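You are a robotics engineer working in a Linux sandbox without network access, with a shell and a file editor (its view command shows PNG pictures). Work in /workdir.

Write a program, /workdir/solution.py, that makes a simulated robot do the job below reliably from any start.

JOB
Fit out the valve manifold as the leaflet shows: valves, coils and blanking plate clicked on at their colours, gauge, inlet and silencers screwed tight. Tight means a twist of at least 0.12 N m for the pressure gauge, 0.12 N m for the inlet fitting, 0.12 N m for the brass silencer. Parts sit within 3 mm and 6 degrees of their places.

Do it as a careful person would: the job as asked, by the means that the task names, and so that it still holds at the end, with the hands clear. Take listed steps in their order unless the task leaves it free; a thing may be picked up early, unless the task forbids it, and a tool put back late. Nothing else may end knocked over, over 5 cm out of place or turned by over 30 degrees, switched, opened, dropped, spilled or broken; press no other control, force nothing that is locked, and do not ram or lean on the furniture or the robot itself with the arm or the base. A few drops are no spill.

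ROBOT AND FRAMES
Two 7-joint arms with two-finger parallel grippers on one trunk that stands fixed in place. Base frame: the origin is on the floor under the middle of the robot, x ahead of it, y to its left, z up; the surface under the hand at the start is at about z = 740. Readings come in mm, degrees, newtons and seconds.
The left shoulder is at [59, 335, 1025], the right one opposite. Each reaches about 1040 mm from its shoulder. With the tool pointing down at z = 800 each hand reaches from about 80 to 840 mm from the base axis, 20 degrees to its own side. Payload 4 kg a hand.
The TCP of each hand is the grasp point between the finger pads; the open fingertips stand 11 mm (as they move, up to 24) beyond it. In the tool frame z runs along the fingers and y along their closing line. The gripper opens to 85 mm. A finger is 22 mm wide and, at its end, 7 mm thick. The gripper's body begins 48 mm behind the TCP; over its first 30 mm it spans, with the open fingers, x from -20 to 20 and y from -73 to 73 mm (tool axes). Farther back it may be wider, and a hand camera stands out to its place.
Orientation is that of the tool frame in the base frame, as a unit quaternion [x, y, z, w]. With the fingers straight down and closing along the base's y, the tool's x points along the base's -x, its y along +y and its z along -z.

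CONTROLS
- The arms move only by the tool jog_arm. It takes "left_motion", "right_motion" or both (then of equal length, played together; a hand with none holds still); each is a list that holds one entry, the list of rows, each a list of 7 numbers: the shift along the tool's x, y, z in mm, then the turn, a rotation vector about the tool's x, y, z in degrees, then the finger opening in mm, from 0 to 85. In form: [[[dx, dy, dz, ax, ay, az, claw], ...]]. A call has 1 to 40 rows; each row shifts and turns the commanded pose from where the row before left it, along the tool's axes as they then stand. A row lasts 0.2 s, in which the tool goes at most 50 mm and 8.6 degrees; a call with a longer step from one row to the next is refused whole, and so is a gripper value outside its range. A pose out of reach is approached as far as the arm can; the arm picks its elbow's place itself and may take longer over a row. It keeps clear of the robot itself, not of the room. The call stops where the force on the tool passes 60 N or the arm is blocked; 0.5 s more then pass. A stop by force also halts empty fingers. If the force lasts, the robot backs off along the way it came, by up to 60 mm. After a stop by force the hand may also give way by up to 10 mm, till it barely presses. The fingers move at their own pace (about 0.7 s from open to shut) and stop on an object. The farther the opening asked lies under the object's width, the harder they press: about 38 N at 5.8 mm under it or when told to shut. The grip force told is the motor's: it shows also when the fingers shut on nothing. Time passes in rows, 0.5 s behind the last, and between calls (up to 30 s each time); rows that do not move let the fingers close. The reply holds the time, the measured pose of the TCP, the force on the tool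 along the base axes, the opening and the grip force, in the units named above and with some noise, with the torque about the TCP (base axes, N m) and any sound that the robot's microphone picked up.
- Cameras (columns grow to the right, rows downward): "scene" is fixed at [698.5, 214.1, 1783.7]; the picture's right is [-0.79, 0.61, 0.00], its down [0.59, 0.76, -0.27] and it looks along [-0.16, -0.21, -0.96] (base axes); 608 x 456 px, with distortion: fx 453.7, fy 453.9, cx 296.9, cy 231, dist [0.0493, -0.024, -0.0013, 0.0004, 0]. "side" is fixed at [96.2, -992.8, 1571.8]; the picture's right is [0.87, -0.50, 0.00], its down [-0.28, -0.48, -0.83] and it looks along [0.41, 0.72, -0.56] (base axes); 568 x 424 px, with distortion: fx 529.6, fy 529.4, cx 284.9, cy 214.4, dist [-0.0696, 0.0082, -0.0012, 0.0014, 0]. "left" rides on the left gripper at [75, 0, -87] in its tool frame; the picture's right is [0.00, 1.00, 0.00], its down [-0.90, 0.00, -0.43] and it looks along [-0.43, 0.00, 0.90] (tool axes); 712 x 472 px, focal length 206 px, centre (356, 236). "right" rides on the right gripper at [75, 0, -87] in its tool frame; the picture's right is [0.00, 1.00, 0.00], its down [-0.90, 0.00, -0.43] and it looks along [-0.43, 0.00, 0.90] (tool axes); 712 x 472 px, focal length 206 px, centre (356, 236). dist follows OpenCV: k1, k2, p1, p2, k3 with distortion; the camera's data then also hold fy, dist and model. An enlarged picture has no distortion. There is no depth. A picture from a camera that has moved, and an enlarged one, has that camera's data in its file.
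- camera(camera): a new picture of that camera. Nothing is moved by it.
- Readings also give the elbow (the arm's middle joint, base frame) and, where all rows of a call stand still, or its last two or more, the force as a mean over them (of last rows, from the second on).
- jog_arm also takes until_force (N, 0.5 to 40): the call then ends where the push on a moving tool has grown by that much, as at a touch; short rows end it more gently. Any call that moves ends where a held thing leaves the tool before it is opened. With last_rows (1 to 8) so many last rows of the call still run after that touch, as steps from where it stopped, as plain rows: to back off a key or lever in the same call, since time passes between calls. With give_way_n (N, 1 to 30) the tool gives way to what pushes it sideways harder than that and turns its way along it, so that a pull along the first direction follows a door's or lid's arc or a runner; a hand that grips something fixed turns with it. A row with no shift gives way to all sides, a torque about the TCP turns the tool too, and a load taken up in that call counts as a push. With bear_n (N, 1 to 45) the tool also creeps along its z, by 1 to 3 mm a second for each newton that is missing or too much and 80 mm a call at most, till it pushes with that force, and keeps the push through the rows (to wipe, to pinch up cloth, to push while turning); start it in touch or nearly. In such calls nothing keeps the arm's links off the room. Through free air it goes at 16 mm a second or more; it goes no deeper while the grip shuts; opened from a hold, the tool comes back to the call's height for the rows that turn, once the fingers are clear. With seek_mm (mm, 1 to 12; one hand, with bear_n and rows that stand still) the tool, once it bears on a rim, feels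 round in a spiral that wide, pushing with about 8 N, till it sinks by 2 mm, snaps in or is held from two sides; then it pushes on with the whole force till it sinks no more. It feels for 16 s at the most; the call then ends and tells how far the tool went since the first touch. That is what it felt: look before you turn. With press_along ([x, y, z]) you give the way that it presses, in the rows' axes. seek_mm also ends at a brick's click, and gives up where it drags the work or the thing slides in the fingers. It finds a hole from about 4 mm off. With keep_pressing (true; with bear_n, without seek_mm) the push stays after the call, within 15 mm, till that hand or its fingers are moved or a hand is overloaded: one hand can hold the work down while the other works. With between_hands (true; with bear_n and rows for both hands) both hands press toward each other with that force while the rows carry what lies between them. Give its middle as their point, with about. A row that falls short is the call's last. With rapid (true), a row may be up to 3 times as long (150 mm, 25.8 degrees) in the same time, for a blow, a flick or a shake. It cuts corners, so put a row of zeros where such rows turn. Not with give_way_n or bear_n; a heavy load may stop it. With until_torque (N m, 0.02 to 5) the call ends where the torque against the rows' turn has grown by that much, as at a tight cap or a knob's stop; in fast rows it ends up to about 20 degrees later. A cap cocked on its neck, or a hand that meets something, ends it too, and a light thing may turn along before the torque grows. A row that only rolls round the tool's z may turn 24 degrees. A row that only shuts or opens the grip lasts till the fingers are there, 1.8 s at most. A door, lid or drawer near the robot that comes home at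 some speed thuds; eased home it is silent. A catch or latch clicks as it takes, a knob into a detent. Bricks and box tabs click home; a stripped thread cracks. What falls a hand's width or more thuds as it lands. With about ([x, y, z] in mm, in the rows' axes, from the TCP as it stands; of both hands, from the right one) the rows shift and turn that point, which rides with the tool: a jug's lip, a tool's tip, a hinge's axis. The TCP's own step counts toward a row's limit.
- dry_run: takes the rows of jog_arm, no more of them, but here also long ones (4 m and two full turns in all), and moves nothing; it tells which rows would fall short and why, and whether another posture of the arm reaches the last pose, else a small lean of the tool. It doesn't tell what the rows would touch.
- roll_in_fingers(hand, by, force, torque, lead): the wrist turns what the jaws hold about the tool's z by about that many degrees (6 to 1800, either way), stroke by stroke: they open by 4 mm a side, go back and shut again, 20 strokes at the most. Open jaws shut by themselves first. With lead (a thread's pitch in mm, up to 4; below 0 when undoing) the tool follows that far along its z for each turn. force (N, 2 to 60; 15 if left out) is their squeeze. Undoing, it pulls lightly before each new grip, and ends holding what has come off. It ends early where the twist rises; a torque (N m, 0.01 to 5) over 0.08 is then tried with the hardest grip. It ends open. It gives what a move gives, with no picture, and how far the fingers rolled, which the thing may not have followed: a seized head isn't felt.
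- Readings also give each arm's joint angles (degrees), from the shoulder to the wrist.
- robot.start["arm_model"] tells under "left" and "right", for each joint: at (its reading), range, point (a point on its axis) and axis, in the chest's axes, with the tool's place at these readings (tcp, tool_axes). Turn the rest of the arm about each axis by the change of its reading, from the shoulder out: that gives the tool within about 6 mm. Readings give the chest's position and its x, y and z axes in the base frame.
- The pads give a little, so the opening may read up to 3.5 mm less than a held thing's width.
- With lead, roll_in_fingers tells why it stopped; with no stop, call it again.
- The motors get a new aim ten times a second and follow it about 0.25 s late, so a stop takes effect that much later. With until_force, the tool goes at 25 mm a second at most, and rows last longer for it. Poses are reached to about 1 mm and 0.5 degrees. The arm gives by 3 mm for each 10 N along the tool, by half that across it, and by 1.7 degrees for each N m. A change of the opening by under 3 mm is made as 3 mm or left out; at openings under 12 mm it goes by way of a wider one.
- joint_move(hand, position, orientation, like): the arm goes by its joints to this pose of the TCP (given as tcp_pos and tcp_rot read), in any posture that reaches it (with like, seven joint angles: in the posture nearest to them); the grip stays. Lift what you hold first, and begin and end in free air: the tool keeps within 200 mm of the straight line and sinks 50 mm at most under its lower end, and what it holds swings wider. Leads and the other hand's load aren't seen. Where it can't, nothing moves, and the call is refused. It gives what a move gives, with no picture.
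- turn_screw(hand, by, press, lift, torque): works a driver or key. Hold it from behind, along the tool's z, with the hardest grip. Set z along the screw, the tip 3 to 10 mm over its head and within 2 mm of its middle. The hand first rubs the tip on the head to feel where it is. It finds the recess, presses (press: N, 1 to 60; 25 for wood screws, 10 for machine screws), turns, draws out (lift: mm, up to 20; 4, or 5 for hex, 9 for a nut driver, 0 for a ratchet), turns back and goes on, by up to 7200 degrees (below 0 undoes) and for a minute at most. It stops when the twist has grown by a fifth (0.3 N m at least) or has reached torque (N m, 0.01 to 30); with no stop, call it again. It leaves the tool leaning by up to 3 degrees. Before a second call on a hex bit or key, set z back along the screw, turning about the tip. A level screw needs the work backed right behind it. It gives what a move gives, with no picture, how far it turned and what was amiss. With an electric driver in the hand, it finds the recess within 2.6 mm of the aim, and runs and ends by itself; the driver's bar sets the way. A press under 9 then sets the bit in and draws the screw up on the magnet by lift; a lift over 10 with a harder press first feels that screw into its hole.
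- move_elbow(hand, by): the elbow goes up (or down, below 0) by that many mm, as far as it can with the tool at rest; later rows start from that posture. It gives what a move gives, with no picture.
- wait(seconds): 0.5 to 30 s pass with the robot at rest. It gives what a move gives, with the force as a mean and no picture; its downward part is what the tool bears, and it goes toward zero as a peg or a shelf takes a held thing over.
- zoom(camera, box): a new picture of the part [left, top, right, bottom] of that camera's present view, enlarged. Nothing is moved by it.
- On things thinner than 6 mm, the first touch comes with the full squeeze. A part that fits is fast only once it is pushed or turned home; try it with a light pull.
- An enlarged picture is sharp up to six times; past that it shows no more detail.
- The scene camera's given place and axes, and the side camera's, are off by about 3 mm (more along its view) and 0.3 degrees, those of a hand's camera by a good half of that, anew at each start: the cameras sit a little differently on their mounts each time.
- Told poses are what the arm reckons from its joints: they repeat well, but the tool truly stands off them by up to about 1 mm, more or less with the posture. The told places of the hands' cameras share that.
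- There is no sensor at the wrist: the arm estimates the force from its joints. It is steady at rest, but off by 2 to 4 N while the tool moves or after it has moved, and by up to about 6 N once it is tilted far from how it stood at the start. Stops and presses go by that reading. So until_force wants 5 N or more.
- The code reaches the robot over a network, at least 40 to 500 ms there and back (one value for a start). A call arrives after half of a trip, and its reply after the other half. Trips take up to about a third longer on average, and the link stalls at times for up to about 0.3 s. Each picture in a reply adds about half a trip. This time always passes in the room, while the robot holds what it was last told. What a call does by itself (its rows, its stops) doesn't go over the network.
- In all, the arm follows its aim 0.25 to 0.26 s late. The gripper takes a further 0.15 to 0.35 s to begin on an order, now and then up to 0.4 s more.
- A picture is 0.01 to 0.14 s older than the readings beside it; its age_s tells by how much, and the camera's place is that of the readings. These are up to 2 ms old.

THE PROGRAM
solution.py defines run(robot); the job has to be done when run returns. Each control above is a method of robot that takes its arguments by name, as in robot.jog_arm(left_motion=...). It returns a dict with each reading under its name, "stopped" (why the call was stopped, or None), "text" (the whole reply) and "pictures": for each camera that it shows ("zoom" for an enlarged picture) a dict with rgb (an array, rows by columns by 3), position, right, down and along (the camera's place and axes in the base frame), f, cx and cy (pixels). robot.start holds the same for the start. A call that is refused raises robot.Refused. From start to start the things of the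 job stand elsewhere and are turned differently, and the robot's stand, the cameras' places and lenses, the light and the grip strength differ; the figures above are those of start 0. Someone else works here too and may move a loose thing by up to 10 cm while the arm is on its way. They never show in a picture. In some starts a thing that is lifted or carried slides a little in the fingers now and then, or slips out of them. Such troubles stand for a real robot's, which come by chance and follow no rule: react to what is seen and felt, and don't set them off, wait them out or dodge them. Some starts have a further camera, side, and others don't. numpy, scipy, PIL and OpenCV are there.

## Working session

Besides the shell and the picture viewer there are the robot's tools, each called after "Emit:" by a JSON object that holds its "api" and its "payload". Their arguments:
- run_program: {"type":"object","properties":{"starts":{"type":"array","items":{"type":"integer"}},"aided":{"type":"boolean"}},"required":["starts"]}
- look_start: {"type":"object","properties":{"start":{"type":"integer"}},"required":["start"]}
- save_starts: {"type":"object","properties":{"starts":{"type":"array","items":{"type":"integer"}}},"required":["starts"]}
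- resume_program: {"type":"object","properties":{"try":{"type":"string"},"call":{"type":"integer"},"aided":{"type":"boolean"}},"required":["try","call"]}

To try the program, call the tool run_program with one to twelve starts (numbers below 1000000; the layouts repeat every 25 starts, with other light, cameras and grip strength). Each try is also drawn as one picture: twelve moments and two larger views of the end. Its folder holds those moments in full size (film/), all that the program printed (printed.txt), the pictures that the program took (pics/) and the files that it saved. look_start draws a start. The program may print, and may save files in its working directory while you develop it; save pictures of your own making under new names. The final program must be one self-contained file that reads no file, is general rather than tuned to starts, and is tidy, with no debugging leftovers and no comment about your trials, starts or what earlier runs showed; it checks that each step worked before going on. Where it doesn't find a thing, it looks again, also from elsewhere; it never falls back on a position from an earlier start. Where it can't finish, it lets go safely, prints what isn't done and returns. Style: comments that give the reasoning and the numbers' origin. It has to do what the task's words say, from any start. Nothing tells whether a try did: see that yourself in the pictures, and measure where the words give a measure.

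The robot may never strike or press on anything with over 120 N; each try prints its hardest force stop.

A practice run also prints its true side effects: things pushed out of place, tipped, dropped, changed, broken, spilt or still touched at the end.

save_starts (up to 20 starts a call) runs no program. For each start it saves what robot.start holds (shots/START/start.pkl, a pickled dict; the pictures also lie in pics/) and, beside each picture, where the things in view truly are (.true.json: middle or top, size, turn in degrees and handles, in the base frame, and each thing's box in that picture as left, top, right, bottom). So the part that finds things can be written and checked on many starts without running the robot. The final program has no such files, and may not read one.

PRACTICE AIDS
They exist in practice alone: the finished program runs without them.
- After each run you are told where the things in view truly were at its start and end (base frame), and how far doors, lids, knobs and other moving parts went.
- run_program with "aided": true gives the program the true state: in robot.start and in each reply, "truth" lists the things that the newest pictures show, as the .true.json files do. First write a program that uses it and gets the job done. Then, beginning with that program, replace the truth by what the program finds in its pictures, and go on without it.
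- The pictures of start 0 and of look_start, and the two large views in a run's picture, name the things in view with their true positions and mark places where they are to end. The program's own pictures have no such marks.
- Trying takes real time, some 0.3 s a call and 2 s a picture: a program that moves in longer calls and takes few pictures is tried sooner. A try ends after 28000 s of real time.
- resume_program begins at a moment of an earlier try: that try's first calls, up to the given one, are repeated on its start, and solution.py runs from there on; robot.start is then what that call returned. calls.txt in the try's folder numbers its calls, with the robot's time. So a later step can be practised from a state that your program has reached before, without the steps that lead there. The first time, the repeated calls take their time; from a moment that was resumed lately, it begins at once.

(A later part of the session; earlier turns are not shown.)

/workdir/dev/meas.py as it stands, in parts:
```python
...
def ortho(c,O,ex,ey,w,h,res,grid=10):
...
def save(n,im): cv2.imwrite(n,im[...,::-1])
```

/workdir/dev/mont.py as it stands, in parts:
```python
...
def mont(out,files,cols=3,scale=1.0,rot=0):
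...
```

Emit:
{"api": "run_program", "payload": {"starts": [0], "aided": false}}

```text
start 0: the program ran to its end; ended at 49 s after 46 calls; force stops 0; side effects: none; picture: runs/005_start0/film.png
truly, at the start (base frame, mm): inlet fitting middle [432.0, -21.0, 751.0], turned -83.0 degrees; pressure gauge middle [676.0, 354.0, 759.0], turned -153.0 degrees; brass silencer middle [564.0, 297.0, 750.0], turned -23.0 degrees; brass silencer middle [605.0, 150.0, 750.0], turned -73.0 degrees; red valve middle [723.0, -58.0, 751.0], turned 90.0 degrees; yellow valve middle [750.0, -290.0, 751.0], turned -101.0 degrees; green valve middle [773.0, 123.0, 751.0], turned 113.0 degrees; blanking plate middle [773.0, -187.0, 748.0], turned 133.0 degrees; red coil middle [652.0, -306.0, 753.0], turned 173.0 degrees; yellow coil middle [519.0, -240.0, 753.0], turned 19.0 degrees; green coil middle [625.0, -366.0, 753.0], turned -122.0 degrees; rod end middle [547.0, 515.0, 748.0], turned -90.0 degrees; rod end middle [617.0, 515.0, 748.0], turned -90.0 degrees
truly, at the end (base frame, mm): inlet fitting middle [432.0, -21.0, 751.0], turned -83.0 degrees; pressure gauge middle [676.0, 354.0, 759.0], turned -153.0 degrees; brass silencer middle [564.0, 297.0, 750.0], turned -23.0 degrees; brass silencer middle [605.0, 150.0, 750.0], turned -73.0 degrees; red valve middle [723.0, -58.0, 751.0], turned 90.0 degrees; yellow valve middle [750.0, -290.0, 751.0], turned -101.0 degrees; green valve middle [773.0, 123.0, 751.0], turned 113.0 degrees; blanking plate middle [773.0, -187.0, 748.0], turned 133.0 degrees; red coil middle [652.0, -306.0, 753.0], turned 173.0 degrees; yellow coil middle [519.0, -240.0, 753.0], turned 19.0 degrees; green coil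 middle [625.0, -366.0, 753.0], turned -122.0 degrees; rod end middle [547.0, 515.0, 748.0], turned -90.0 degrees; rod end middle [617.0, 515.0, 748.0], turned -90.0 degrees; rod end middle [687.0, 515.0, 748.0], turned -90.0 degrees; blue cap middle [547.0, 590.0, 745.0], turned -90.0 degrees; blue cap middle [627.0, 590.0, 745.0], turned -90.0 degrees
7, -25.3, 87.2, 13.6, 65.5, 49.8] None []
right go [479.6 -99.3 948.6] got [479.6 -99.3 948.6] rot err [0. 0. 0.] F [ 0.9 -0.5  1.4] w 22.2 q [12.5, 30.7, -25.3, 87.2, 13.6, 65.5, 49.8] None []
right go [479.6 -99.3 948.6] got [479.6 -99.3 948.6] rot err [0. 0. 0.] F [ 0.8 -0.5  1.2] w 0.0 q [12.5, 30.7, -25.3, 87.2, 13.6, 65.5, 49.8] None []
right go [ 480. -100.  950.] got [479.8 -99.7 950.2] rot err [-0.24  0.08  0.16] F [ 0.5 -1.1  0.5] w 49.5 q [12.5, 30.1, -25.2, 87.7, 13.7, 65.0, 49.3] None []
still [479.7 -99.7 950.1] 24.9 49.5
still [479.7 -99.7 950.1] 25.9 49.5
still [479.7 -99.7 950.1] 26.8 49.5
still [479.7 -99.7 950.1] 27.8 49.5
0.3 [479.7 -99.7 950.1] 28.8
0.3 [479.7 -99.7 950.1] 29.7
0.3 [479.3 -98.2 950. ] 30.7
0.3 [479.8 -99.  950.1] 31.6
+80 [480.4 -19.2 949.6] 32.8
 wait [480.  -18.7 949.9]
-80 [480.2 -97.7 949.5] 36.5
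 still [479.6 -98.5 950.2] 38.5
+80 [481.  -18.1 950.4] 39.6
 wait [479.6 -18.6 950.4]
-80 [479.7 -99.  950.8] 42.5
 still [479.9 -98.6 950.6] 43.7
+80 [480.4 -18.4 949.9] 44.8
 wait [480.  -18.6 950.2]
-80 [479.2 -98.5 950.5] 47.8
 still [479.5 -98.3 950.6] 49.0
t: 49.0
left_tcp_pos: [480.0, 235.3, 915.1]
left_tcp_rot: [0.561, -0.56, 0.431, 0.431]
left_contact_force: [0.3, -4.2, -3.5]
left_mean force: [0.34, -4.15, -3.54]
left_torque: [-0.03, -0.41, 0.04]
left_width: 85.0
left_finger_force: 0.0
left_joint angles: [-55.5, 66.1, -49.1, 101.3, -29.8, 59.0, 130.2]
left_elbow: [271.0, 650.0, 1200.1]
right_tcp_pos: [479.5, -98.3, 950.6]
right_tcp_rot: [0.708, 0.706, 0.002, 0.001]
right_contact_force: [1.0, 0.0, -0.4]
right_mean force: [0.96, 0.1, -0.42]
right_torque: [-0.02, 0.26, -0.07]
right_width: 49.5
right_finger_force: 0.2
right_joint angles: [12.7, 30.2, -25.1, 87.6, 13.7, 65.1, 49.2]
right_elbow: [265.0, -290.0, 1390.0]
right joints allow a turn about the tool's z of: [290.0, -170.0]
chest position: [0.0, -0.0, 1024.8]
chest axes: [[1.0, 0.0, 0.0], [0.0, 1.0, 0.0], [0.0, 0.0, 1.0]]
{'stopped': None, 'text': 'right hand would fall short: row 2 (row 2: joint 4 at its end (1 is at the shoulder); short by 25.0 mm and 0.0 degrees; no clear posture reaches the last pose from here; it does with the tool turned by [12.0, -9.0, 0.0] degrees about the base axes)', 'right hand would fall short': 'row 2 (row 2: joint 4 at its end (1 is at the shoulder); short by 25.0 mm and 0.0 degrees; no clear posture reaches the last pose from here; it does with the tool turned by [12.0, -9.0, 0.0] degrees about the base axes)', 'pictures': {}}
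```

```bash
cd /workdir; head -30 runs/005_start0/printed.txt | cut -c1-220; python3 - <<'E'
import sys; sys.path.insert(0,'/workdir/dev')
from meas import *
L=pickle.load(open('/workdir/runs/005_start0/log.pkl','rb'))
def o(k,w,h,res,cz,ax):
    c=L[k]; R=c['R']; return ortho(c,c['p']+R[:,2]*cz,R[:,ax],R[:,2],w,h,res,10)
a=np.hstack([o('side',260,400,3,-150,0),o('front',260,400,3,-150,1)])
save('v/a.png',a)
b=np.vstack([np.hstack([o('side2',160,120,4,-30,0),o('front85',160,120,4,-30,1),o('front64',160,120,4,-30,1)]),np.hstack([o('front40',160,120,4,-30,1),o('front22',160,120,4,-30,1),o('front0',160,120,4,-30,1)])])
save('v/b.png',b)
E
```

```text
right go [ 480. -100.  950.] got [ 480.3 -100.9  951.1] rot err [ 0.   -0.11  0.  ] F [ 2.4 -1.2  1.5] w 85.0 q [-0.3, 36.1, -48.2, 86.9, 28.0, 69.5, 127.6] None []
t: 5.5
left_tcp_pos: [480.2, 235.1, 915.5]
left_tcp_rot: [0.561, -0.559, 0.432, 0.431]
left_contact_force: [1.0, -3.3, -3.9]
left_torque: [-0.16, -0.4, -0.19]
left_width: 85.0
left_finger_force: 0.0
left_joint angles: [-55.5, 66.1, -49.1, 101.4, -29.8, 59.0, 130.2]
left_elbow: [271.1, 650.0, 1200.0]
right_tcp_pos: [480.2, -100.7, 951.0]
right_tcp_rot: [0.0, 1.0, 0.0, 0.001]
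right_contact_force: [2.6, -0.9, 0.8]
right_torque: [0.04, 0.44, 0.0]
right_width: 85.0
right_finger_force: 0.1
right_joint angles: [-0.3, 36.1, -48.2, 86.9, 28.0, 69.5, 127.6]
right_elbow: [304.1, -338.9, 1367.0]
chest position: [0.0, -0.0, 1024.8]
chest axes: [[1.0, 0.0001, 0.0], [-0.0001, 1.0, 0.0], [0.0, 0.0, 1.0]]
right go [ 480. -100.  950.] got [479.6 -99.3 949.4] rot err [ 0.41  0.08 -0.16] F [ 0.5 -1.2  1.7] w 85.0 q [12.4, 30.6, -25.3, 87.1, 13.5, 65.7, 49.9] None []
right go [479.6 -99.3 949.4] got [479.6 -99.3 949.4] rot err [0. 0. 0.] F [ 0.4 -1.1  1.7] w 85.0 q [12.4, 30.6, -25.3, 87.1, 13.5, 65.7, 49.9] None []
right go [479.6 -99.3 949.4] got [479.6 -99.3 948.6] rot err [0. 0. 0.] F [ 0.9 -0.5  1.3] w 64.4 q [12.5, 30.7, -25.3, 87.2, 13.6, 65.5, 49.8] None []
right go [479.6 -99.3 948.6] got [479.6 -99.3 948.6] rot err [0. 0. 0.] F [ 1.1 -0.4  1.3] w 40.6 q [12.5, 30.7, -25.3, 87.2, 13.6, 65.5, 49.8] None []
right go [479.6 -99.3 948.6] got [479.6 -99.3 948.6] rot err [0. 0. 0.] F [ 0.9 -0.5  1.4] w 22.2 q [12.5, 30.7, -25.3, 87.2, 13.6, 65.5, 49.8] None []
right go [479.6 -99.3 948.6] got [479.6 -99.3 948.6] rot err [0. 0. 0.] F [ 0.8 -0.5  1.2] w 0.0 q [12.5, 30.7, -25.3, 87.2, 13.6, 65.5, 49.8] None []
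right go [ 480. -100.  950.] got [479.8 -99.7 950.2] rot err [-0.24  0.08  0.16] F [ 0.5 -1.1  0.5] w 49.5 q [12.5, 30.1, -25.2, 87.7, 13.7, 65.0, 49.3] None []
still [479.7 -99.7 950.1] 24.9 49.5
still [479.7 -99.7 950.1] 25.9 49.5
still [479.7 -99.7 950.1] 26.8 49.5
```

View /workdir/v/a.png

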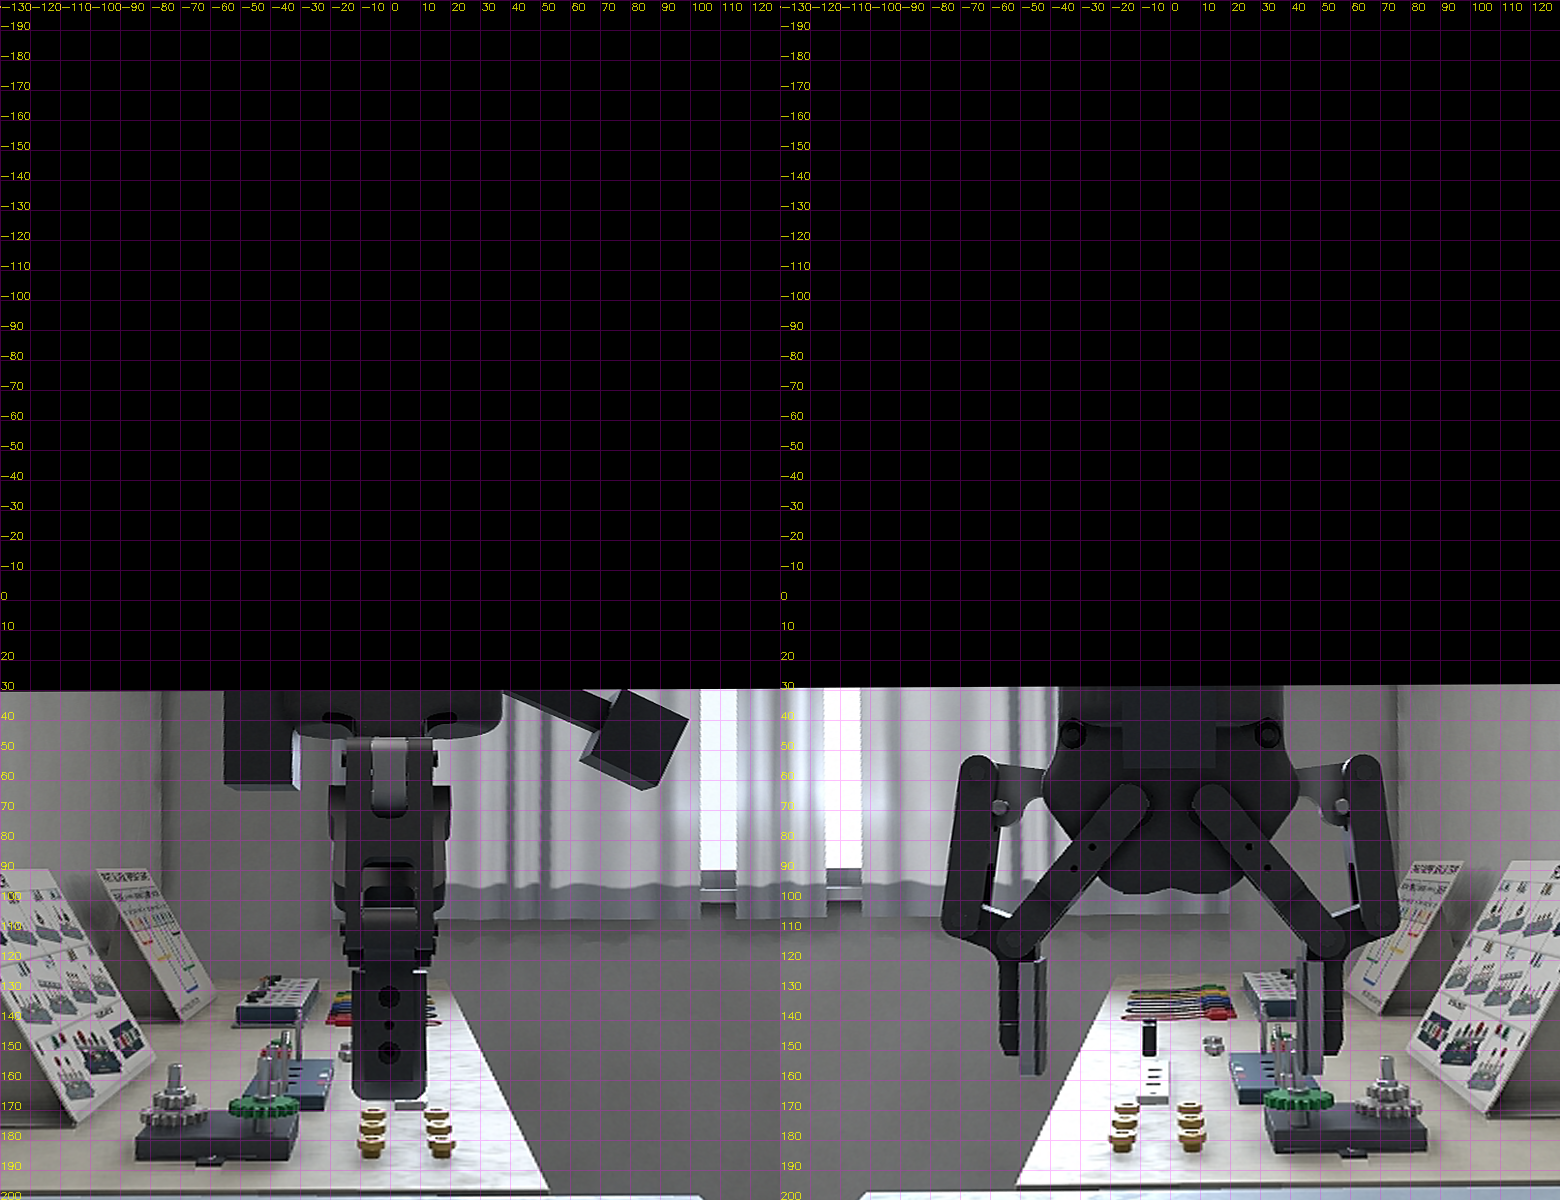

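View /workdir/v/b.png

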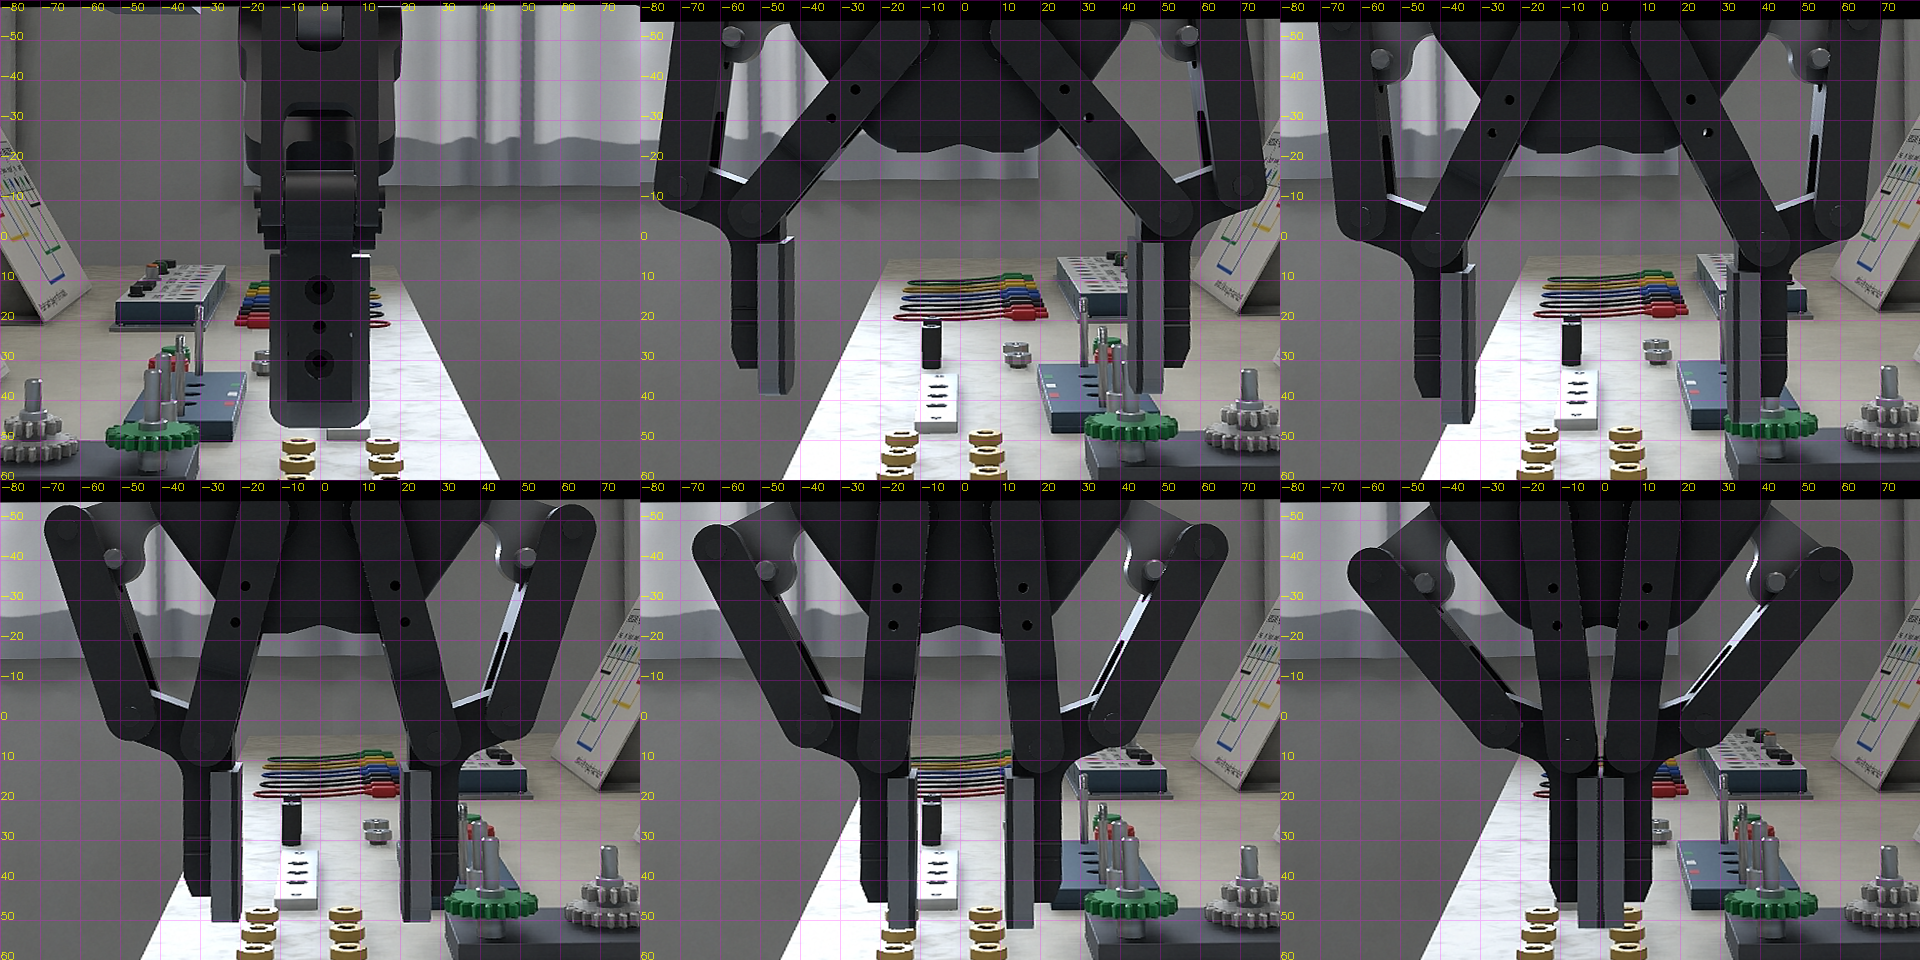

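```bash
cd /workdir; mkdir -p src; cat > dev/lib1.py <<'E'
import numpy as np, time, pickle
from scipy.spatial.transform import Rotation
np.set_printoptions(precision=2,suppress=True,linewidth=200)
X,Y,Z=np.eye(3)
def unit(v): v=np.asarray(v,float); return v/np.linalg.norm(v,axis=-1,keepdims=True)
def pose(R=np.eye(3),p=(0,0,0)):
    T=np.eye(4); T[:3,:3]=R; T[:3,3]=p; return T
def turn(ax,a): return pose(Rotation.from_rotvec(unit(ax)*np.radians(a)).as_matrix())
def shift(*p): return pose(p=np.ravel(p))
def inv(T): return pose(T[:3,:3].T,-T[:3,:3].T@T[:3,3])
def apply(T,P): return np.asarray(P,float)@T[:3,:3].T+T[:3,3]
def frame(z,y,p=(0,0,0)):
    z=unit(z); y=np.asarray(y,float); y=unit(y-z*(y@z)); return pose(np.column_stack([np.cross(y,z),y,z]),p)
DOWN=frame(-Z,Y)
def tip(w): return 11+np.sqrt(57.15**2-(w/2-4.9)**2)-43.2
class Arm:
    def __init__(s,robot,side):
        s.robot,s.side=robot,side
        m=robot.start['arm_model'][side] if 'arm_model' in robot.start else MODEL[side]
        C=pose(np.array(robot.start['chest axes']).T,robot.start['chest position'])
        s.q0=np.radians(m['at']); s.lim=np.radians(m['range'])
        s.pts=apply(C,m['point']); s.axes=unit(np.array(m['axis'])@C[:3,:3].T)
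        s.T0=C@pose(np.array(m['tool_axes']).T,m['tcp'])
        s.take(robot.start); s.aim=s.T.copy(); s.claw=s.width
    def take(s,r):
        s.r=r; k=s.side+'_'
        s.T=pose(Rotation.from_quat(r[k+'tcp_rot']).as_matrix(),r[k+'tcp_pos']); s.width=r[k+'width']; s.F=np.array(r[k+'contact_force']); s.q=np.radians(r[k+'joint angles']); s.tau=np.array(r[k+'torque'])
        return r
    def fk(s,q):
        n=len(q); R=np.tile(np.eye(3),(n,1,1)); t=np.zeros((n,3)); P=[];A=[]
        for j in range(7):
            P.append(R@s.pts[j]+t); A.append(R@s.axes[j])
            K=np.cross(np.eye(3),s.axes[j]); a=(q[:,j]-s.q0[j])[:,None,None]
            R=R@(np.eye(3)+np.sin(a)*K+(1-np.cos(a))*(K@K)); t=P[-1]-R@s.pts[j]
        T=np.tile(np.eye(4),(n,1,1)); T[:,:3,:3]=R@s.T0[:3,:3]; T[:,:3,3]=R@s.T0[:3,3]+t
        return T,np.stack(P,1),np.stack(A,1)
    def ik(s,goal,q,steps=40):
        q=q.copy(); lo,hi=s.lim.T
        for i in range(steps):
            T,P,A=s.fk(q)
            e=np.hstack([(goal[:,:3,3]-T[:,:3,3])/300,Rotation.from_matrix(goal[:,:3,:3]@T[:,:3,:3].transpose(0,2,1)).as_rotvec()])
            J=np.concatenate([np.cross(A,T[:,None,:3,3]-P)/300,A],2).transpose(0,2,1)
            Ji=J.transpose(0,2,1)@np.linalg.inv(J@J.transpose(0,2,1)+2e-3*np.eye(6))
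            g=np.maximum(lo+0.5-q,0)-np.maximum(q-hi+0.5,0); g[:,2]+=0.3*(np.radians(-40)-q[:,2])
            g*=0.5*(i<steps-8)
            d=(Ji@(e[...,None]-J@g[...,None]))[...,0]+g
            d/=np.maximum(1,np.abs(d).max(1,keepdims=True)/0.5)
            q=np.clip(q+d,lo,hi)
        ok=np.abs(e).max(1)<0.004
        return q,np.where(ok,np.degrees(np.minimum(q-lo,hi-q).min(1)),-1)
    def posture(s,T):
        seeds=np.radians([[0,40,-40,80,q5,q6,q7] for q7 in(-120,0,120) for q5,q6 in((25,60),(25,-40))])
        q,m=s.ik(np.tile(T,(len(seeds),1,1)),seeds)
        sc=np.minimum(m,25)-np.degrees(np.abs(q-s.q)).max(1)*0.05-1000*(m<0)
        i=sc.argmax(); return q[i],m[i]
    def swing(s,T):
        q,m=s.posture(T)
        r=s.take(s.robot.joint_move(hand=s.side,position=T[:3,3].tolist(),orientation=Rotation.from_matrix(T[:3,:3]).as_quat().tolist(),like=np.degrees(q).tolist()))
        s.aim=T.copy(); s.say('swing like %s m %.0f'%(np.degrees(q).round(),m)); return r
    def say(s,what):
        E=inv(s.aim)@s.T
        print('%.1f'%s.r['t'],s.side,what,'| p',s.T[:3,3],'err',s.T[:3,3]-s.aim[:3,3],Rotation.from_matrix(E[:3,:3]).as_rotvec(degrees=True),'F',s.F,'tau',s.tau,'w',s.width,s.r[s.side+'_finger_force'],'q',np.degrees(s.q).round(),s.r['stopped'],extra(s.r))
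    def jog(s,rows,**kw):
        return s.take(s.robot.jog_arm(**{s.side+'_motion':[[[float(x) for x in r] for r in rows]]},**kw))
    def line(s,T,claw=None,v=30,w=8,still=0,**kw):
        if claw is not None: s.claw=claw
        rv=Rotation.from_matrix(s.aim[:3,:3].T@T[:3,:3]).as_rotvec(degrees=True); d=T[:3,3]-s.aim[:3,3]
        n=max(1,int(np.ceil(max(np.linalg.norm(d)/v,np.linalg.norm(rv)/w))))
        rows=[[*((s.aim[:3,:3]@Rotation.from_rotvec(rv*k/n,degrees=True).as_matrix()).T@d/n),*(rv/n),s.claw] for k in range(n)]+[[0]*6+[s.claw]]*still
        r=s.jog(rows,**kw); s.aim=T.copy(); s.say('line')
        if r['stopped'] or kw: s.aim=s.T.copy()
        return r
    def grip(s,w):
        s.claw=w; r=s.jog([[0]*6+[w]]); s.say('grip %s'%w); return r
def extra(r):
    skip=('t','stopped','text','pictures','truth','chest position','chest axes')
    return {k:v for k,v in r.items() if k not in skip and not any(k.endswith(e) for e in('tcp_pos','tcp_rot','contact_force','_torque','_width','finger_force','joint angles','_elbow','mean force',"tool's z of"))}
def proj(c,P):
    d=np.asarray(P,float)-c['position']; z=d@c['along']
    return np.stack([c['cx']+c['f']*(d@c['right'])/z,c['cy']+c['f']*(d@c['down'])/z],-1)
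CAMR=np.array([[0,1,0],[-0.903,0,-0.43],[-0.43,0,0.903]])
def handcam(a):
    r,d,al=CAMR@a.T[:3,:3].T
    return dict(position=apply(a.T,[75,0,-87]),right=r,down=d,along=al,f=206.4,cx=356,cy=236,size=(712,472))
LOG={}
def snap(robot,name,cam,P,k,names=()):
    if isinstance(cam,Arm): c=handcam(cam); cn=cam.side; w,h=712,472
    else: c=PICS[cam]; cn=cam; h,w=c['rgb'].shape[:2]
    u,v=proj(c,P); bw,bh=w/k/2,h/k/2
    u=np.clip(u,bw,w-bw); v=np.clip(v,bh,h-bh)
    r=robot.zoom(camera=cn,box=[int(u-bw),int(v-bh),int(u+bw),int(v+bh)])
    LOG[name]=dict(r['pictures']['zoom'],truth=r.get('truth'),T=cam.T.copy() if isinstance(cam,Arm) else None)
    pickle.dump(LOG,open('log.pkl','wb'))
    print('   snap',name,[(t['name'],t['centre'],t['yaw'],t['tilt'],t['foot_top_z']) for t in r.get('truth',[]) if np.linalg.norm(np.array(t['centre'])-P)<50])
    return r
PICS={}
E
cat dev/lib1.py > solution.py; cat >> solution.py <<'E'
def run(robot):
    PICS.update(robot.start['pictures'])
    A=Arm(robot,'right'); L=Arm(robot,'left')
    # gauge first: straight test of threading
    G=np.array([676,354,740.]); port=np.array([617,25,768.])
    A.swing(shift(400,-400,1050)@DOWN)
    L.swing(shift(G+[0,0,150])@DOWN); L.grip(60)
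    snap(robot,'wrist','side',L.T[:3,3]+[0,0,120],3)
    zt=21+tip(40)
    L.line(shift(G+[0,0,zt])@DOWN,still=2); L.grip(0)
    L.line(shift(G+[0,0,150])@DOWN)
    snap(robot,'gauge_held',L,apply(L.T,[0,0,20]),3)
    L.swing(shift(port+[0,0,120])@DOWN)
    L.line(shift(port+[0,0,zt+8])@DOWN,still=3)
    snap(robot,'above',L,port,3)
    L.line(shift(port+[0,0,zt-15])@DOWN,v=2,until_force=8)
    snap(robot,'touch','side',port,6)
    L.grip(55)
    snap(robot,'released','side',port,6)
    r=L.take(robot.roll_in_fingers(hand='left',by=720,force=15,torque=0.2,lead=1.3)); L.say('roll'); print(r['text'])
    snap(robot,'rolled','side',port,6)
    r=L.take(robot.roll_in_fingers(hand='left',by=1800,force=15,torque=0.2,lead=1.3)); L.say('roll'); print(r['text'])
    snap(robot,'rolled2','side',port,6)
E
```

```text
(no output)
```

Emit:
{"api": "run_program", "payload": {"starts": [0], "aided": true}}

```text
start 0: the program ran to its end; ended at 128 s after 19 calls; force stops 0; side effects: none; picture: runs/006_start0/film.png
truly, at the start (base frame, mm): inlet fitting middle [432.0, -21.0, 751.0], turned -83.0 degrees; pressure gauge middle [676.0, 354.0, 759.0], turned -153.0 degrees; brass silencer middle [564.0, 297.0, 750.0], turned -23.0 degrees; brass silencer middle [605.0, 150.0, 750.0], turned -73.0 degrees; red valve middle [723.0, -58.0, 751.0], turned 90.0 degrees; yellow valve middle [750.0, -290.0, 751.0], turned -101.0 degrees; green valve middle [773.0, 123.0, 751.0], turned 113.0 degrees; blanking plate middle [773.0, -187.0, 748.0], turned 133.0 degrees; red coil middle [652.0, -306.0, 753.0], turned 173.0 degrees; yellow coil middle [519.0, -240.0, 753.0], turned 19.0 degrees; green coil middle [625.0, -366.0, 753.0], turned -122.0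 degrees; rod end middle [547.0, 515.0, 748.0], turned -90.0 degrees; rod end middle [617.0, 515.0, 748.0], turned -90.0 degrees
truly, at the end (base frame, mm): inlet fitting middle [432.0, -21.0, 751.0], turned -83.0 degrees; pressure gauge middle [617.0, 25.0, 779.0], turned -150.0 degrees; brass silencer middle [564.0, 297.0, 750.0], turned -23.0 degrees; brass silencer middle [605.0, 150.0, 750.0], turned -73.0 degrees; red valve middle [723.0, -58.0, 751.0], turned 90.0 degrees; yellow valve middle [750.0, -290.0, 751.0], turned -101.0 degrees; green valve middle [773.0, 123.0, 751.0], turned 113.0 degrees; blanking plate middle [773.0, -187.0, 748.0], turned 133.0 degrees; red coil middle [652.0, -306.0, 753.0], turned 173.0 degrees; yellow coil middle [519.0, -240.0, 753.0], turned 19.0 degrees; green coil middle [625.0, -366.0, 753.0], turned -122.0 degrees; leaflet middle [936.0, -70.0, 873.0], turned -90.0 degrees
] w 55.8 0.2 q [  14.   63.  -39.   58. -143.  -70.  -48.] None {}
   snap released [('pressure gauge', [617.0, 25.0, 783.0], -153.0, 0, [763.0, 802.0])]
85.3 left roll | p [616.7  24.7 805.8] err [-0.4  0.2 -1.7] [  -0.54    0.36 -179.66] F [ 1.6 -0.7 -0.3] tau [0.06 0.21 0.01] w 58.5 0.1 q [   7.   73.  -68.   58. -117.  -82.  122.] None {'fingers rolled': 720.0, 'strokes': 5}
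t: 85.3
left_tcp_pos: [616.7, 24.7, 805.8]
left_tcp_rot: [1.0, -0.002, -0.002, 0.002]
left_contact_force: [1.6, -0.7, -0.3]
left_mean force: [1.59, -0.72, -0.33]
left_torque: [0.06, 0.21, 0.01]
left_width: 58.5
left_finger_force: 0.1
left_joint angles: [6.6, 72.7, -67.7, 57.7, -117.1, -81.5, 121.5]
left_elbow: [458.1, 294.1, 1156.0]
right_tcp_pos: [399.5, -400.1, 1049.8]
right_tcp_rot: [-0.001, 1.0, 0.0, 0.002]
right_contact_force: [-0.5, -0.5, 0.3]
right_mean force: [-0.37, -0.52, 0.36]
right_torque: [-0.03, 0.12, 0.03]
right_width: 85.0
right_finger_force: 0.0
right_joint angles: [-71.8, 27.7, -88.1, 98.1, 28.1, 81.8, 159.7]
right_elbow: [107.9, -513.9, 1400.0]
chest position: [0.0, -0.0, 1024.8]
chest axes: [[1.0, 0.0, 0.0], [0.0, 1.0, 0.0], [0.0, 0.0, 1.0]]
fingers rolled: 720.0
strokes: 5
   snap rolled [('pressure gauge', [617.0, 25.0, 780.0], -153.0, 0, [760.0, 799.0])]
127.5 left roll | p [617.6  24.9 805.7] err [ 0.5  0.4 -1.8] [  0.95   0.21 119.44] F [ 0.7  0.6 -0.6] tau [-0.07  0.    0.02] w 58.5 0.0 q [   8.   70.  -60.   57. -125.  -78.   64.] the twist at the wrist rose to the torque asked for {'fingers rolled': 352.0, 'strokes': 4}
t: 127.5
left_tcp_pos: [617.6, 24.9, 805.7]
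left_tcp_rot: [0.863, 0.505, -0.006, -0.001]
left_contact_force: [0.7, 0.6, -0.6]
left_mean force: [0.83, 0.68, -0.63]
left_torque: [-0.07, 0.0, 0.02]
left_width: 58.5
left_finger_force: 0.0
left_joint angles: [8.1, 69.8, -59.8, 57.0, -124.6, -78.2, 63.6]
left_elbow: [450.2, 283.0, 1174.9]
right_tcp_pos: [399.5, -400.1, 1049.8]
right_tcp_rot: [-0.001, 1.0, 0.0, 0.002]
right_contact_force: [-0.4, -0.3, 0.6]
right_mean force: [-0.23, -0.36, 0.46]
right_torque: [0.09, 0.01, -0.01]
right_width: 85.0
right_finger_force: 0.1
right_joint angles: [-71.8, 27.7, -88.1, 98.1, 28.1, 81.8, 159.7]
right_elbow: [109.1, -514.0, 1400.0]
chest position: [0.0, -0.0, 1024.8]
chest axes: [[1.0, 0.0, 0.0], [0.0, 1.0, 0.0], [0.0, 0.0, 1.0]]
fingers rolled: 352.0
strokes: 4
stopped: the twist at the wrist rose to the torque asked for
   snap rolled2 [('pressure gauge', [617.0, 25.0, 779.0], -150.0, 0, [759.0, 798.0])]
```

```bash
cd /workdir; cat > dev/showlog.py <<'E'
import pickle,sys,glob
from PIL import Image
sys.path.insert(0,'/workdir/dev'); from mont import mont
d=sorted(glob.glob('/workdir/runs/*'))[-1] if sys.argv[1]=='last' else glob.glob('/workdir/runs/'+sys.argv[1]+'*')[0]
log=pickle.load(open(d+'/log.pkl','rb')); fs=[]
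for k,v in log.items():
    if len(sys.argv)>4 and not any(a in k for a in sys.argv[4:]): continue
    Image.fromarray(v['rgb']).save(f'/workdir/v/m_{k}.png'); fs.append(f'/workdir/v/m_{k}.png')
mont('/workdir/v/a.png',fs,int(sys.argv[2]),float(sys.argv[3]))
E
python3 dev/showlog.py last 4 0.6; cat $(ls -d runs/* | tail -1)/printed.txt | grep -v '^left_\|^right_\|^chest'
```

```text
3.3 right swing like [-71.  27. -87.  98.  28.  82. 160.] m 15 | p [ 399.3 -400.3 1049.7] err [-0.7 -0.3 -0.3] [ 0.   -0.23 -0.11] F [ 1.6 -1.6  1.5] tau [0.19 0.21 0.01] w 85.0 0.1 q [-72.  28. -88.  98.  28.  82. 160.] None {}
16.3 left swing like [ -18.   55.  -41.   58. -147.  -77.  -16.] m 28 | p [676.4 354.1 889.9] err [ 0.4  0.1 -0.1] [-0.23 -0.11  0.23] F [ 0.7  0.5 -0.9] tau [-0.02  0.13  0.01] w 85.0 0.0 q [ -18.   55.  -41.   59. -146.  -76.  -16.] None {}
17.7 left grip 60 | p [676.4 354.2 890. ] err [0.4 0.2 0. ] [-0.23 -0.11  0.23] F [ 0.6  0.5 -0.8] tau [-0.01  0.12  0.02] w 60.5 0.1 q [ -18.   55.  -41.   59. -146.  -76.  -16.] None {}
   snap wrist []
20.0 left line | p [676.3 354.2 784.1] err [0.3  0.2  0.18] [-0.23 -0.11  0.23] F [ 0.5 -0.7  1. ] tau [0.07 0.09 0.12] w 60.5 0.1 q [ -18.   62.  -38.   65. -143.  -64.  -20.] None {}
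21.9 left grip 0 | p [676.3 354.2 784.3] err [0.3  0.2  0.38] [-0.11 -0.11 -0.11] F [-0.1 -0.3  0.6] tau [0.03 0.04 0.06] w 40.2 37.4 q [ -18.   62.  -38.   65. -143.  -64.  -20.] None {}
23.6 left line | p [676.  354.  890.4] err [0.  0.  0.4] [-0.11 -0.11 -0.11] F [ 0.1 -0.5  0.1] tau [ 0.07  0.06 -0.05] w 40.2 37.5 q [ -19.   55.  -41.   59. -146.  -77.  -17.] None {}
   snap gauge_held [('pressure gauge', [676.0, 355.0, 865.0], -153.0, 1, [845.0, 885.0])]
26.5 left swing like [  14.   58.  -40.   53. -146.  -79.  -46.] m 29 | p [616.8  24.9 887.9] err [-0.2 -0.1 -0.1] [-0.23 -0.11 -0.11] F [0.5 1.  0. ] tau [-0.2   0.08  0.09] w 40.2 37.7 q [  14.   58.  -40.   53. -146.  -79.  -46.] None {}
28.4 left line | p [616.9  24.8 819.9] err [-0.1  -0.2  -0.02] [-0.11 -0.11 -0.11] F [ 0.6  0.  -0.7] tau [ 0.    0.17 -0.03] w 40.2 37.2 q [  14.   62.  -39.   58. -144.  -71.  -48.] None {}
   snap above [('pressure gauge', [617.0, 25.0, 795.0], -153.0, 1, [775.0, 815.0])]
31.7 left line | p [617.1  24.5 807.5] err [ 0.1  -0.5  10.58] [ 0.   -0.11 -0.11] F [ 1.3 -0.5  1.1] tau [0.1  0.29 0.01] w 39.8 37.8 q [  14.   63.  -39.   58. -143.  -70.  -48.] stopped in row 11 (left hand): the force on the tool changed by as much as was asked; the commanded pose now lies on the row's line, as far along as the tool got {'stopped in row 11 (left hand)': "the force on the tool changed by as much as was asked; the commanded pose now lies on the row's line, as far along as the tool got"}
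   snap touch [('pressure gauge', [617.0, 25.0, 783.0], -153.0, 0, [763.0, 802.0])]
33.5 left grip 55 | p [617.1  24.5 807.5] err [0. 0. 0.] [0. 0. 0.] F [ 1.3 -0.6  0.9] tau [ 0.15  0.28 -0.01] w 55.8 0.2 q [  14.   63.  -39.   58. -143.  -70.  -48.] None {}
   snap released [('pressure gauge', [617.0, 25.0, 783.0], -153.0, 0, [763.0, 802.0])]
85.3 left roll | p [616.7  24.7 805.8] err [-0.4  0.2 -1.7] [  -0.54    0.36 -179.66] F [ 1.6 -0.7 -0.3] tau [0.06 0.21 0.01] w 58.5 0.1 q [   7.   73.  -68.   58. -117.  -82.  122.] None {'fingers rolled': 720.0, 'strokes': 5}
t: 85.3
fingers rolled: 720.0
strokes: 5
   snap rolled [('pressure gauge', [617.0, 25.0, 780.0], -153.0, 0, [760.0, 799.0])]
127.5 left roll | p [617.6  24.9 805.7] err [ 0.5  0.4 -1.8] [  0.95   0.21 119.44] F [ 0.7  0.6 -0.6] tau [-0.07  0.    0.02] w 58.5 0.0 q [   8.   70.  -60.   57. -125.  -78.   64.] the twist at the wrist rose to the torque asked for {'fingers rolled': 352.0, 'strokes': 4}
t: 127.5
fingers rolled: 352.0
strokes: 4
stopped: the twist at the wrist rose to the torque asked for
   snap rolled2 [('pressure gauge', [617.0, 25.0, 779.0], -150.0, 0, [759.0, 798.0])]
```

View /workdir/v/a.png

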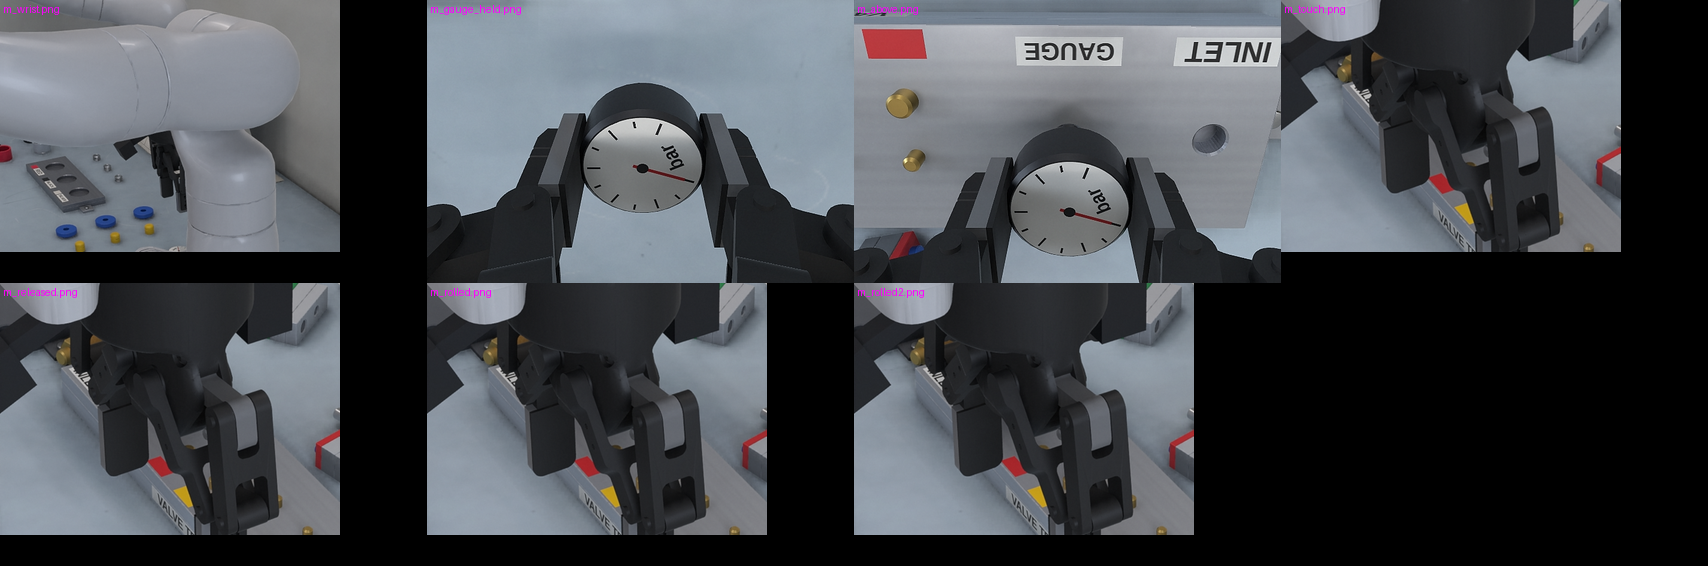

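```bash
cd /workdir; for r in 004 005 006; do ls -l --time-style=full-iso runs/${r}_start0/ runs/${r}_start0/pics | awk '{print $7,$9}' | sort | sed -n '1,12p;$p'; done; cat runs/006_start0/calls.txt
```

```text
 
 
 
 
 
00:00:00.000000000 000_left.json
00:00:00.000000000 000_left.png
00:00:00.000000000 000_right.json
00:00:00.000000000 000_right.png
00:00:00.000000000 000_scene.json
00:00:00.000000000 000_scene.png
00:00:00.000000000 000_side.json
00:37:13.590634606 film
 
 
 
 
 
00:00:00.000000000 000_left.json
00:00:00.000000000 000_left.png
00:00:00.000000000 000_right.json
00:00:00.000000000 000_right.png
00:00:00.000000000 000_scene.json
00:00:00.000000000 000_scene.png
00:00:00.000000000 000_side.json
00:42:03.110621604 film
 
 
 
 
 
00:00:00.000000000 000_left.json
00:00:00.000000000 000_left.png
00:00:00.000000000 000_right.json
00:00:00.000000000 000_right.png
00:00:00.000000000 000_scene.json
00:00:00.000000000 000_scene.png
00:00:00.000000000 000_side.json
00:48:25.998604409 film
1 3.3 s joint_move
2 16.3 s joint_move
3 17.7 s jog_arm
4 17.9 s zoom
5 20.0 s jog_arm
6 21.9 s jog_arm
7 23.6 s jog_arm
8 23.9 s zoom
9 26.5 s joint_move
10 28.4 s jog_arm
11 28.7 s zoom
12 31.7 s jog_arm
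13 32.0 s zoom
14 33.5 s jog_arm
15 33.8 s zoom
16 85.3 s roll_in_fingers
17 85.6 s zoom
18 127.5 s roll_in_fingers
19 127.8 s zoom
```

```bash
cd /workdir; python3 - <<'E'
s=open('dev/lib1.py').read()
s=s.replace("sc=np.minimum(m,25)-np.degrees(np.abs(q-s.q)).max(1)*0.05-1000*(m<0)","sc=np.minimum(m,15)-np.degrees(np.abs(q-s.q)).max(1)*0.02-1000*(m<0)-np.maximum(np.degrees(np.abs(q[:,4]))-90,0)")
s=s.replace("print('%.1f'%s.r['t'],","print('%.1f/%.0f'%(s.r['t'],time.time()-T00),").replace("X,Y,Z=np.eye(3)","X,Y,Z=np.eye(3); T00=time.time()")
open('dev/lib1.py','w').write(s)
E
cat dev/lib1.py > solution.py; cat >> solution.py <<'E'
def up(T,h): return shift(0,0,h)@T
def back(T,h): return T@shift(0,0,-h)
def run(robot):
    PICS.update(robot.start['pictures'])
    A=Arm(robot,'right'); L=Arm(robot,'left')
    L.swing(shift(400,450,1050)@DOWN)
    # lying inlet: part frame z = axis, x = up
    d=np.array([np.cos(np.radians(-83)),np.sin(np.radians(-83)),0])
    P=frame(d,np.cross(d,Z),np.array([432,-21,751])-16.5*d)
    print(P)
    G=frame(-Z-X,-Y,[0,0,17])@shift(0,0,2-tip(25))   # tool in part frame
    if (P@G)[2,0]<0: G=G@turn(Z,180)
    A.swing(up(back(P@G,40),70)); A.grip(42)
    A.line(back(P@G,40)); A.line(P@G,still=1); snap(robot,'pre',A,P[:3,3],3); A.grip(0)
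    A.line(up(P@G,130)); snap(robot,'held',A,apply(A.T,[0,0,20]),4)
    port=np.array([617,85,768.])
    Q=shift(port)@turn(Z,-90-40)
    print((Q@G))
    A.swing(up(Q@G,100)); A.line(up(Q@G,4),still=2); snap(robot,'above','side',port,6); snap(robot,'above2',A,port,4)
    A.line(up(Q@G,-8),v=2,until_force=5); snap(robot,'touch','side',port,6)
    A.grip(40); A.line(back(A.aim,40)); A.line(up(A.aim,80)); snap(robot,'released','side',port,6)
    A.swing(shift(450,-300,1000)@DOWN)
    # screw with own strokes
    S=shift(port+[0,0,-5+9+3+tip(22)])@DOWN@turn(Z,-20)
    L.swing(up(S,70)); L.grip(36); snap(robot,'standing',L,port,5)
    L.line(S,still=1); L.grip(0); snap(robot,'gripped',L,port,5)
    print(L.r['text'])
    for k in range(4):
        r=L.jog([[0,0,1.337*24/360,0,0,24,0]]*12+[[0,0,1.337*12/360,0,0,12,0]],until_torque=0.2); L.say('stroke'); 
        snap(robot,'stroke%d'%k,L,port,5)
        if r['stopped']: break
        L.jog([[0]*6+[34]]+[[0,0,0,0,0,-24,34]]*12+[[0,0,0,0,0,-12,34]]+[[0]*7]); L.say('back')
    for k in range(12):
        L.jog([[0,0,0,0,0,2,0],[0]*7,[0]*7]); L.say('more'); print(L.r['text'].split('\n')[-1])
    snap(robot,'over',L,port,5)
    L.grip(36)
E
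```

```text
(no output)
```

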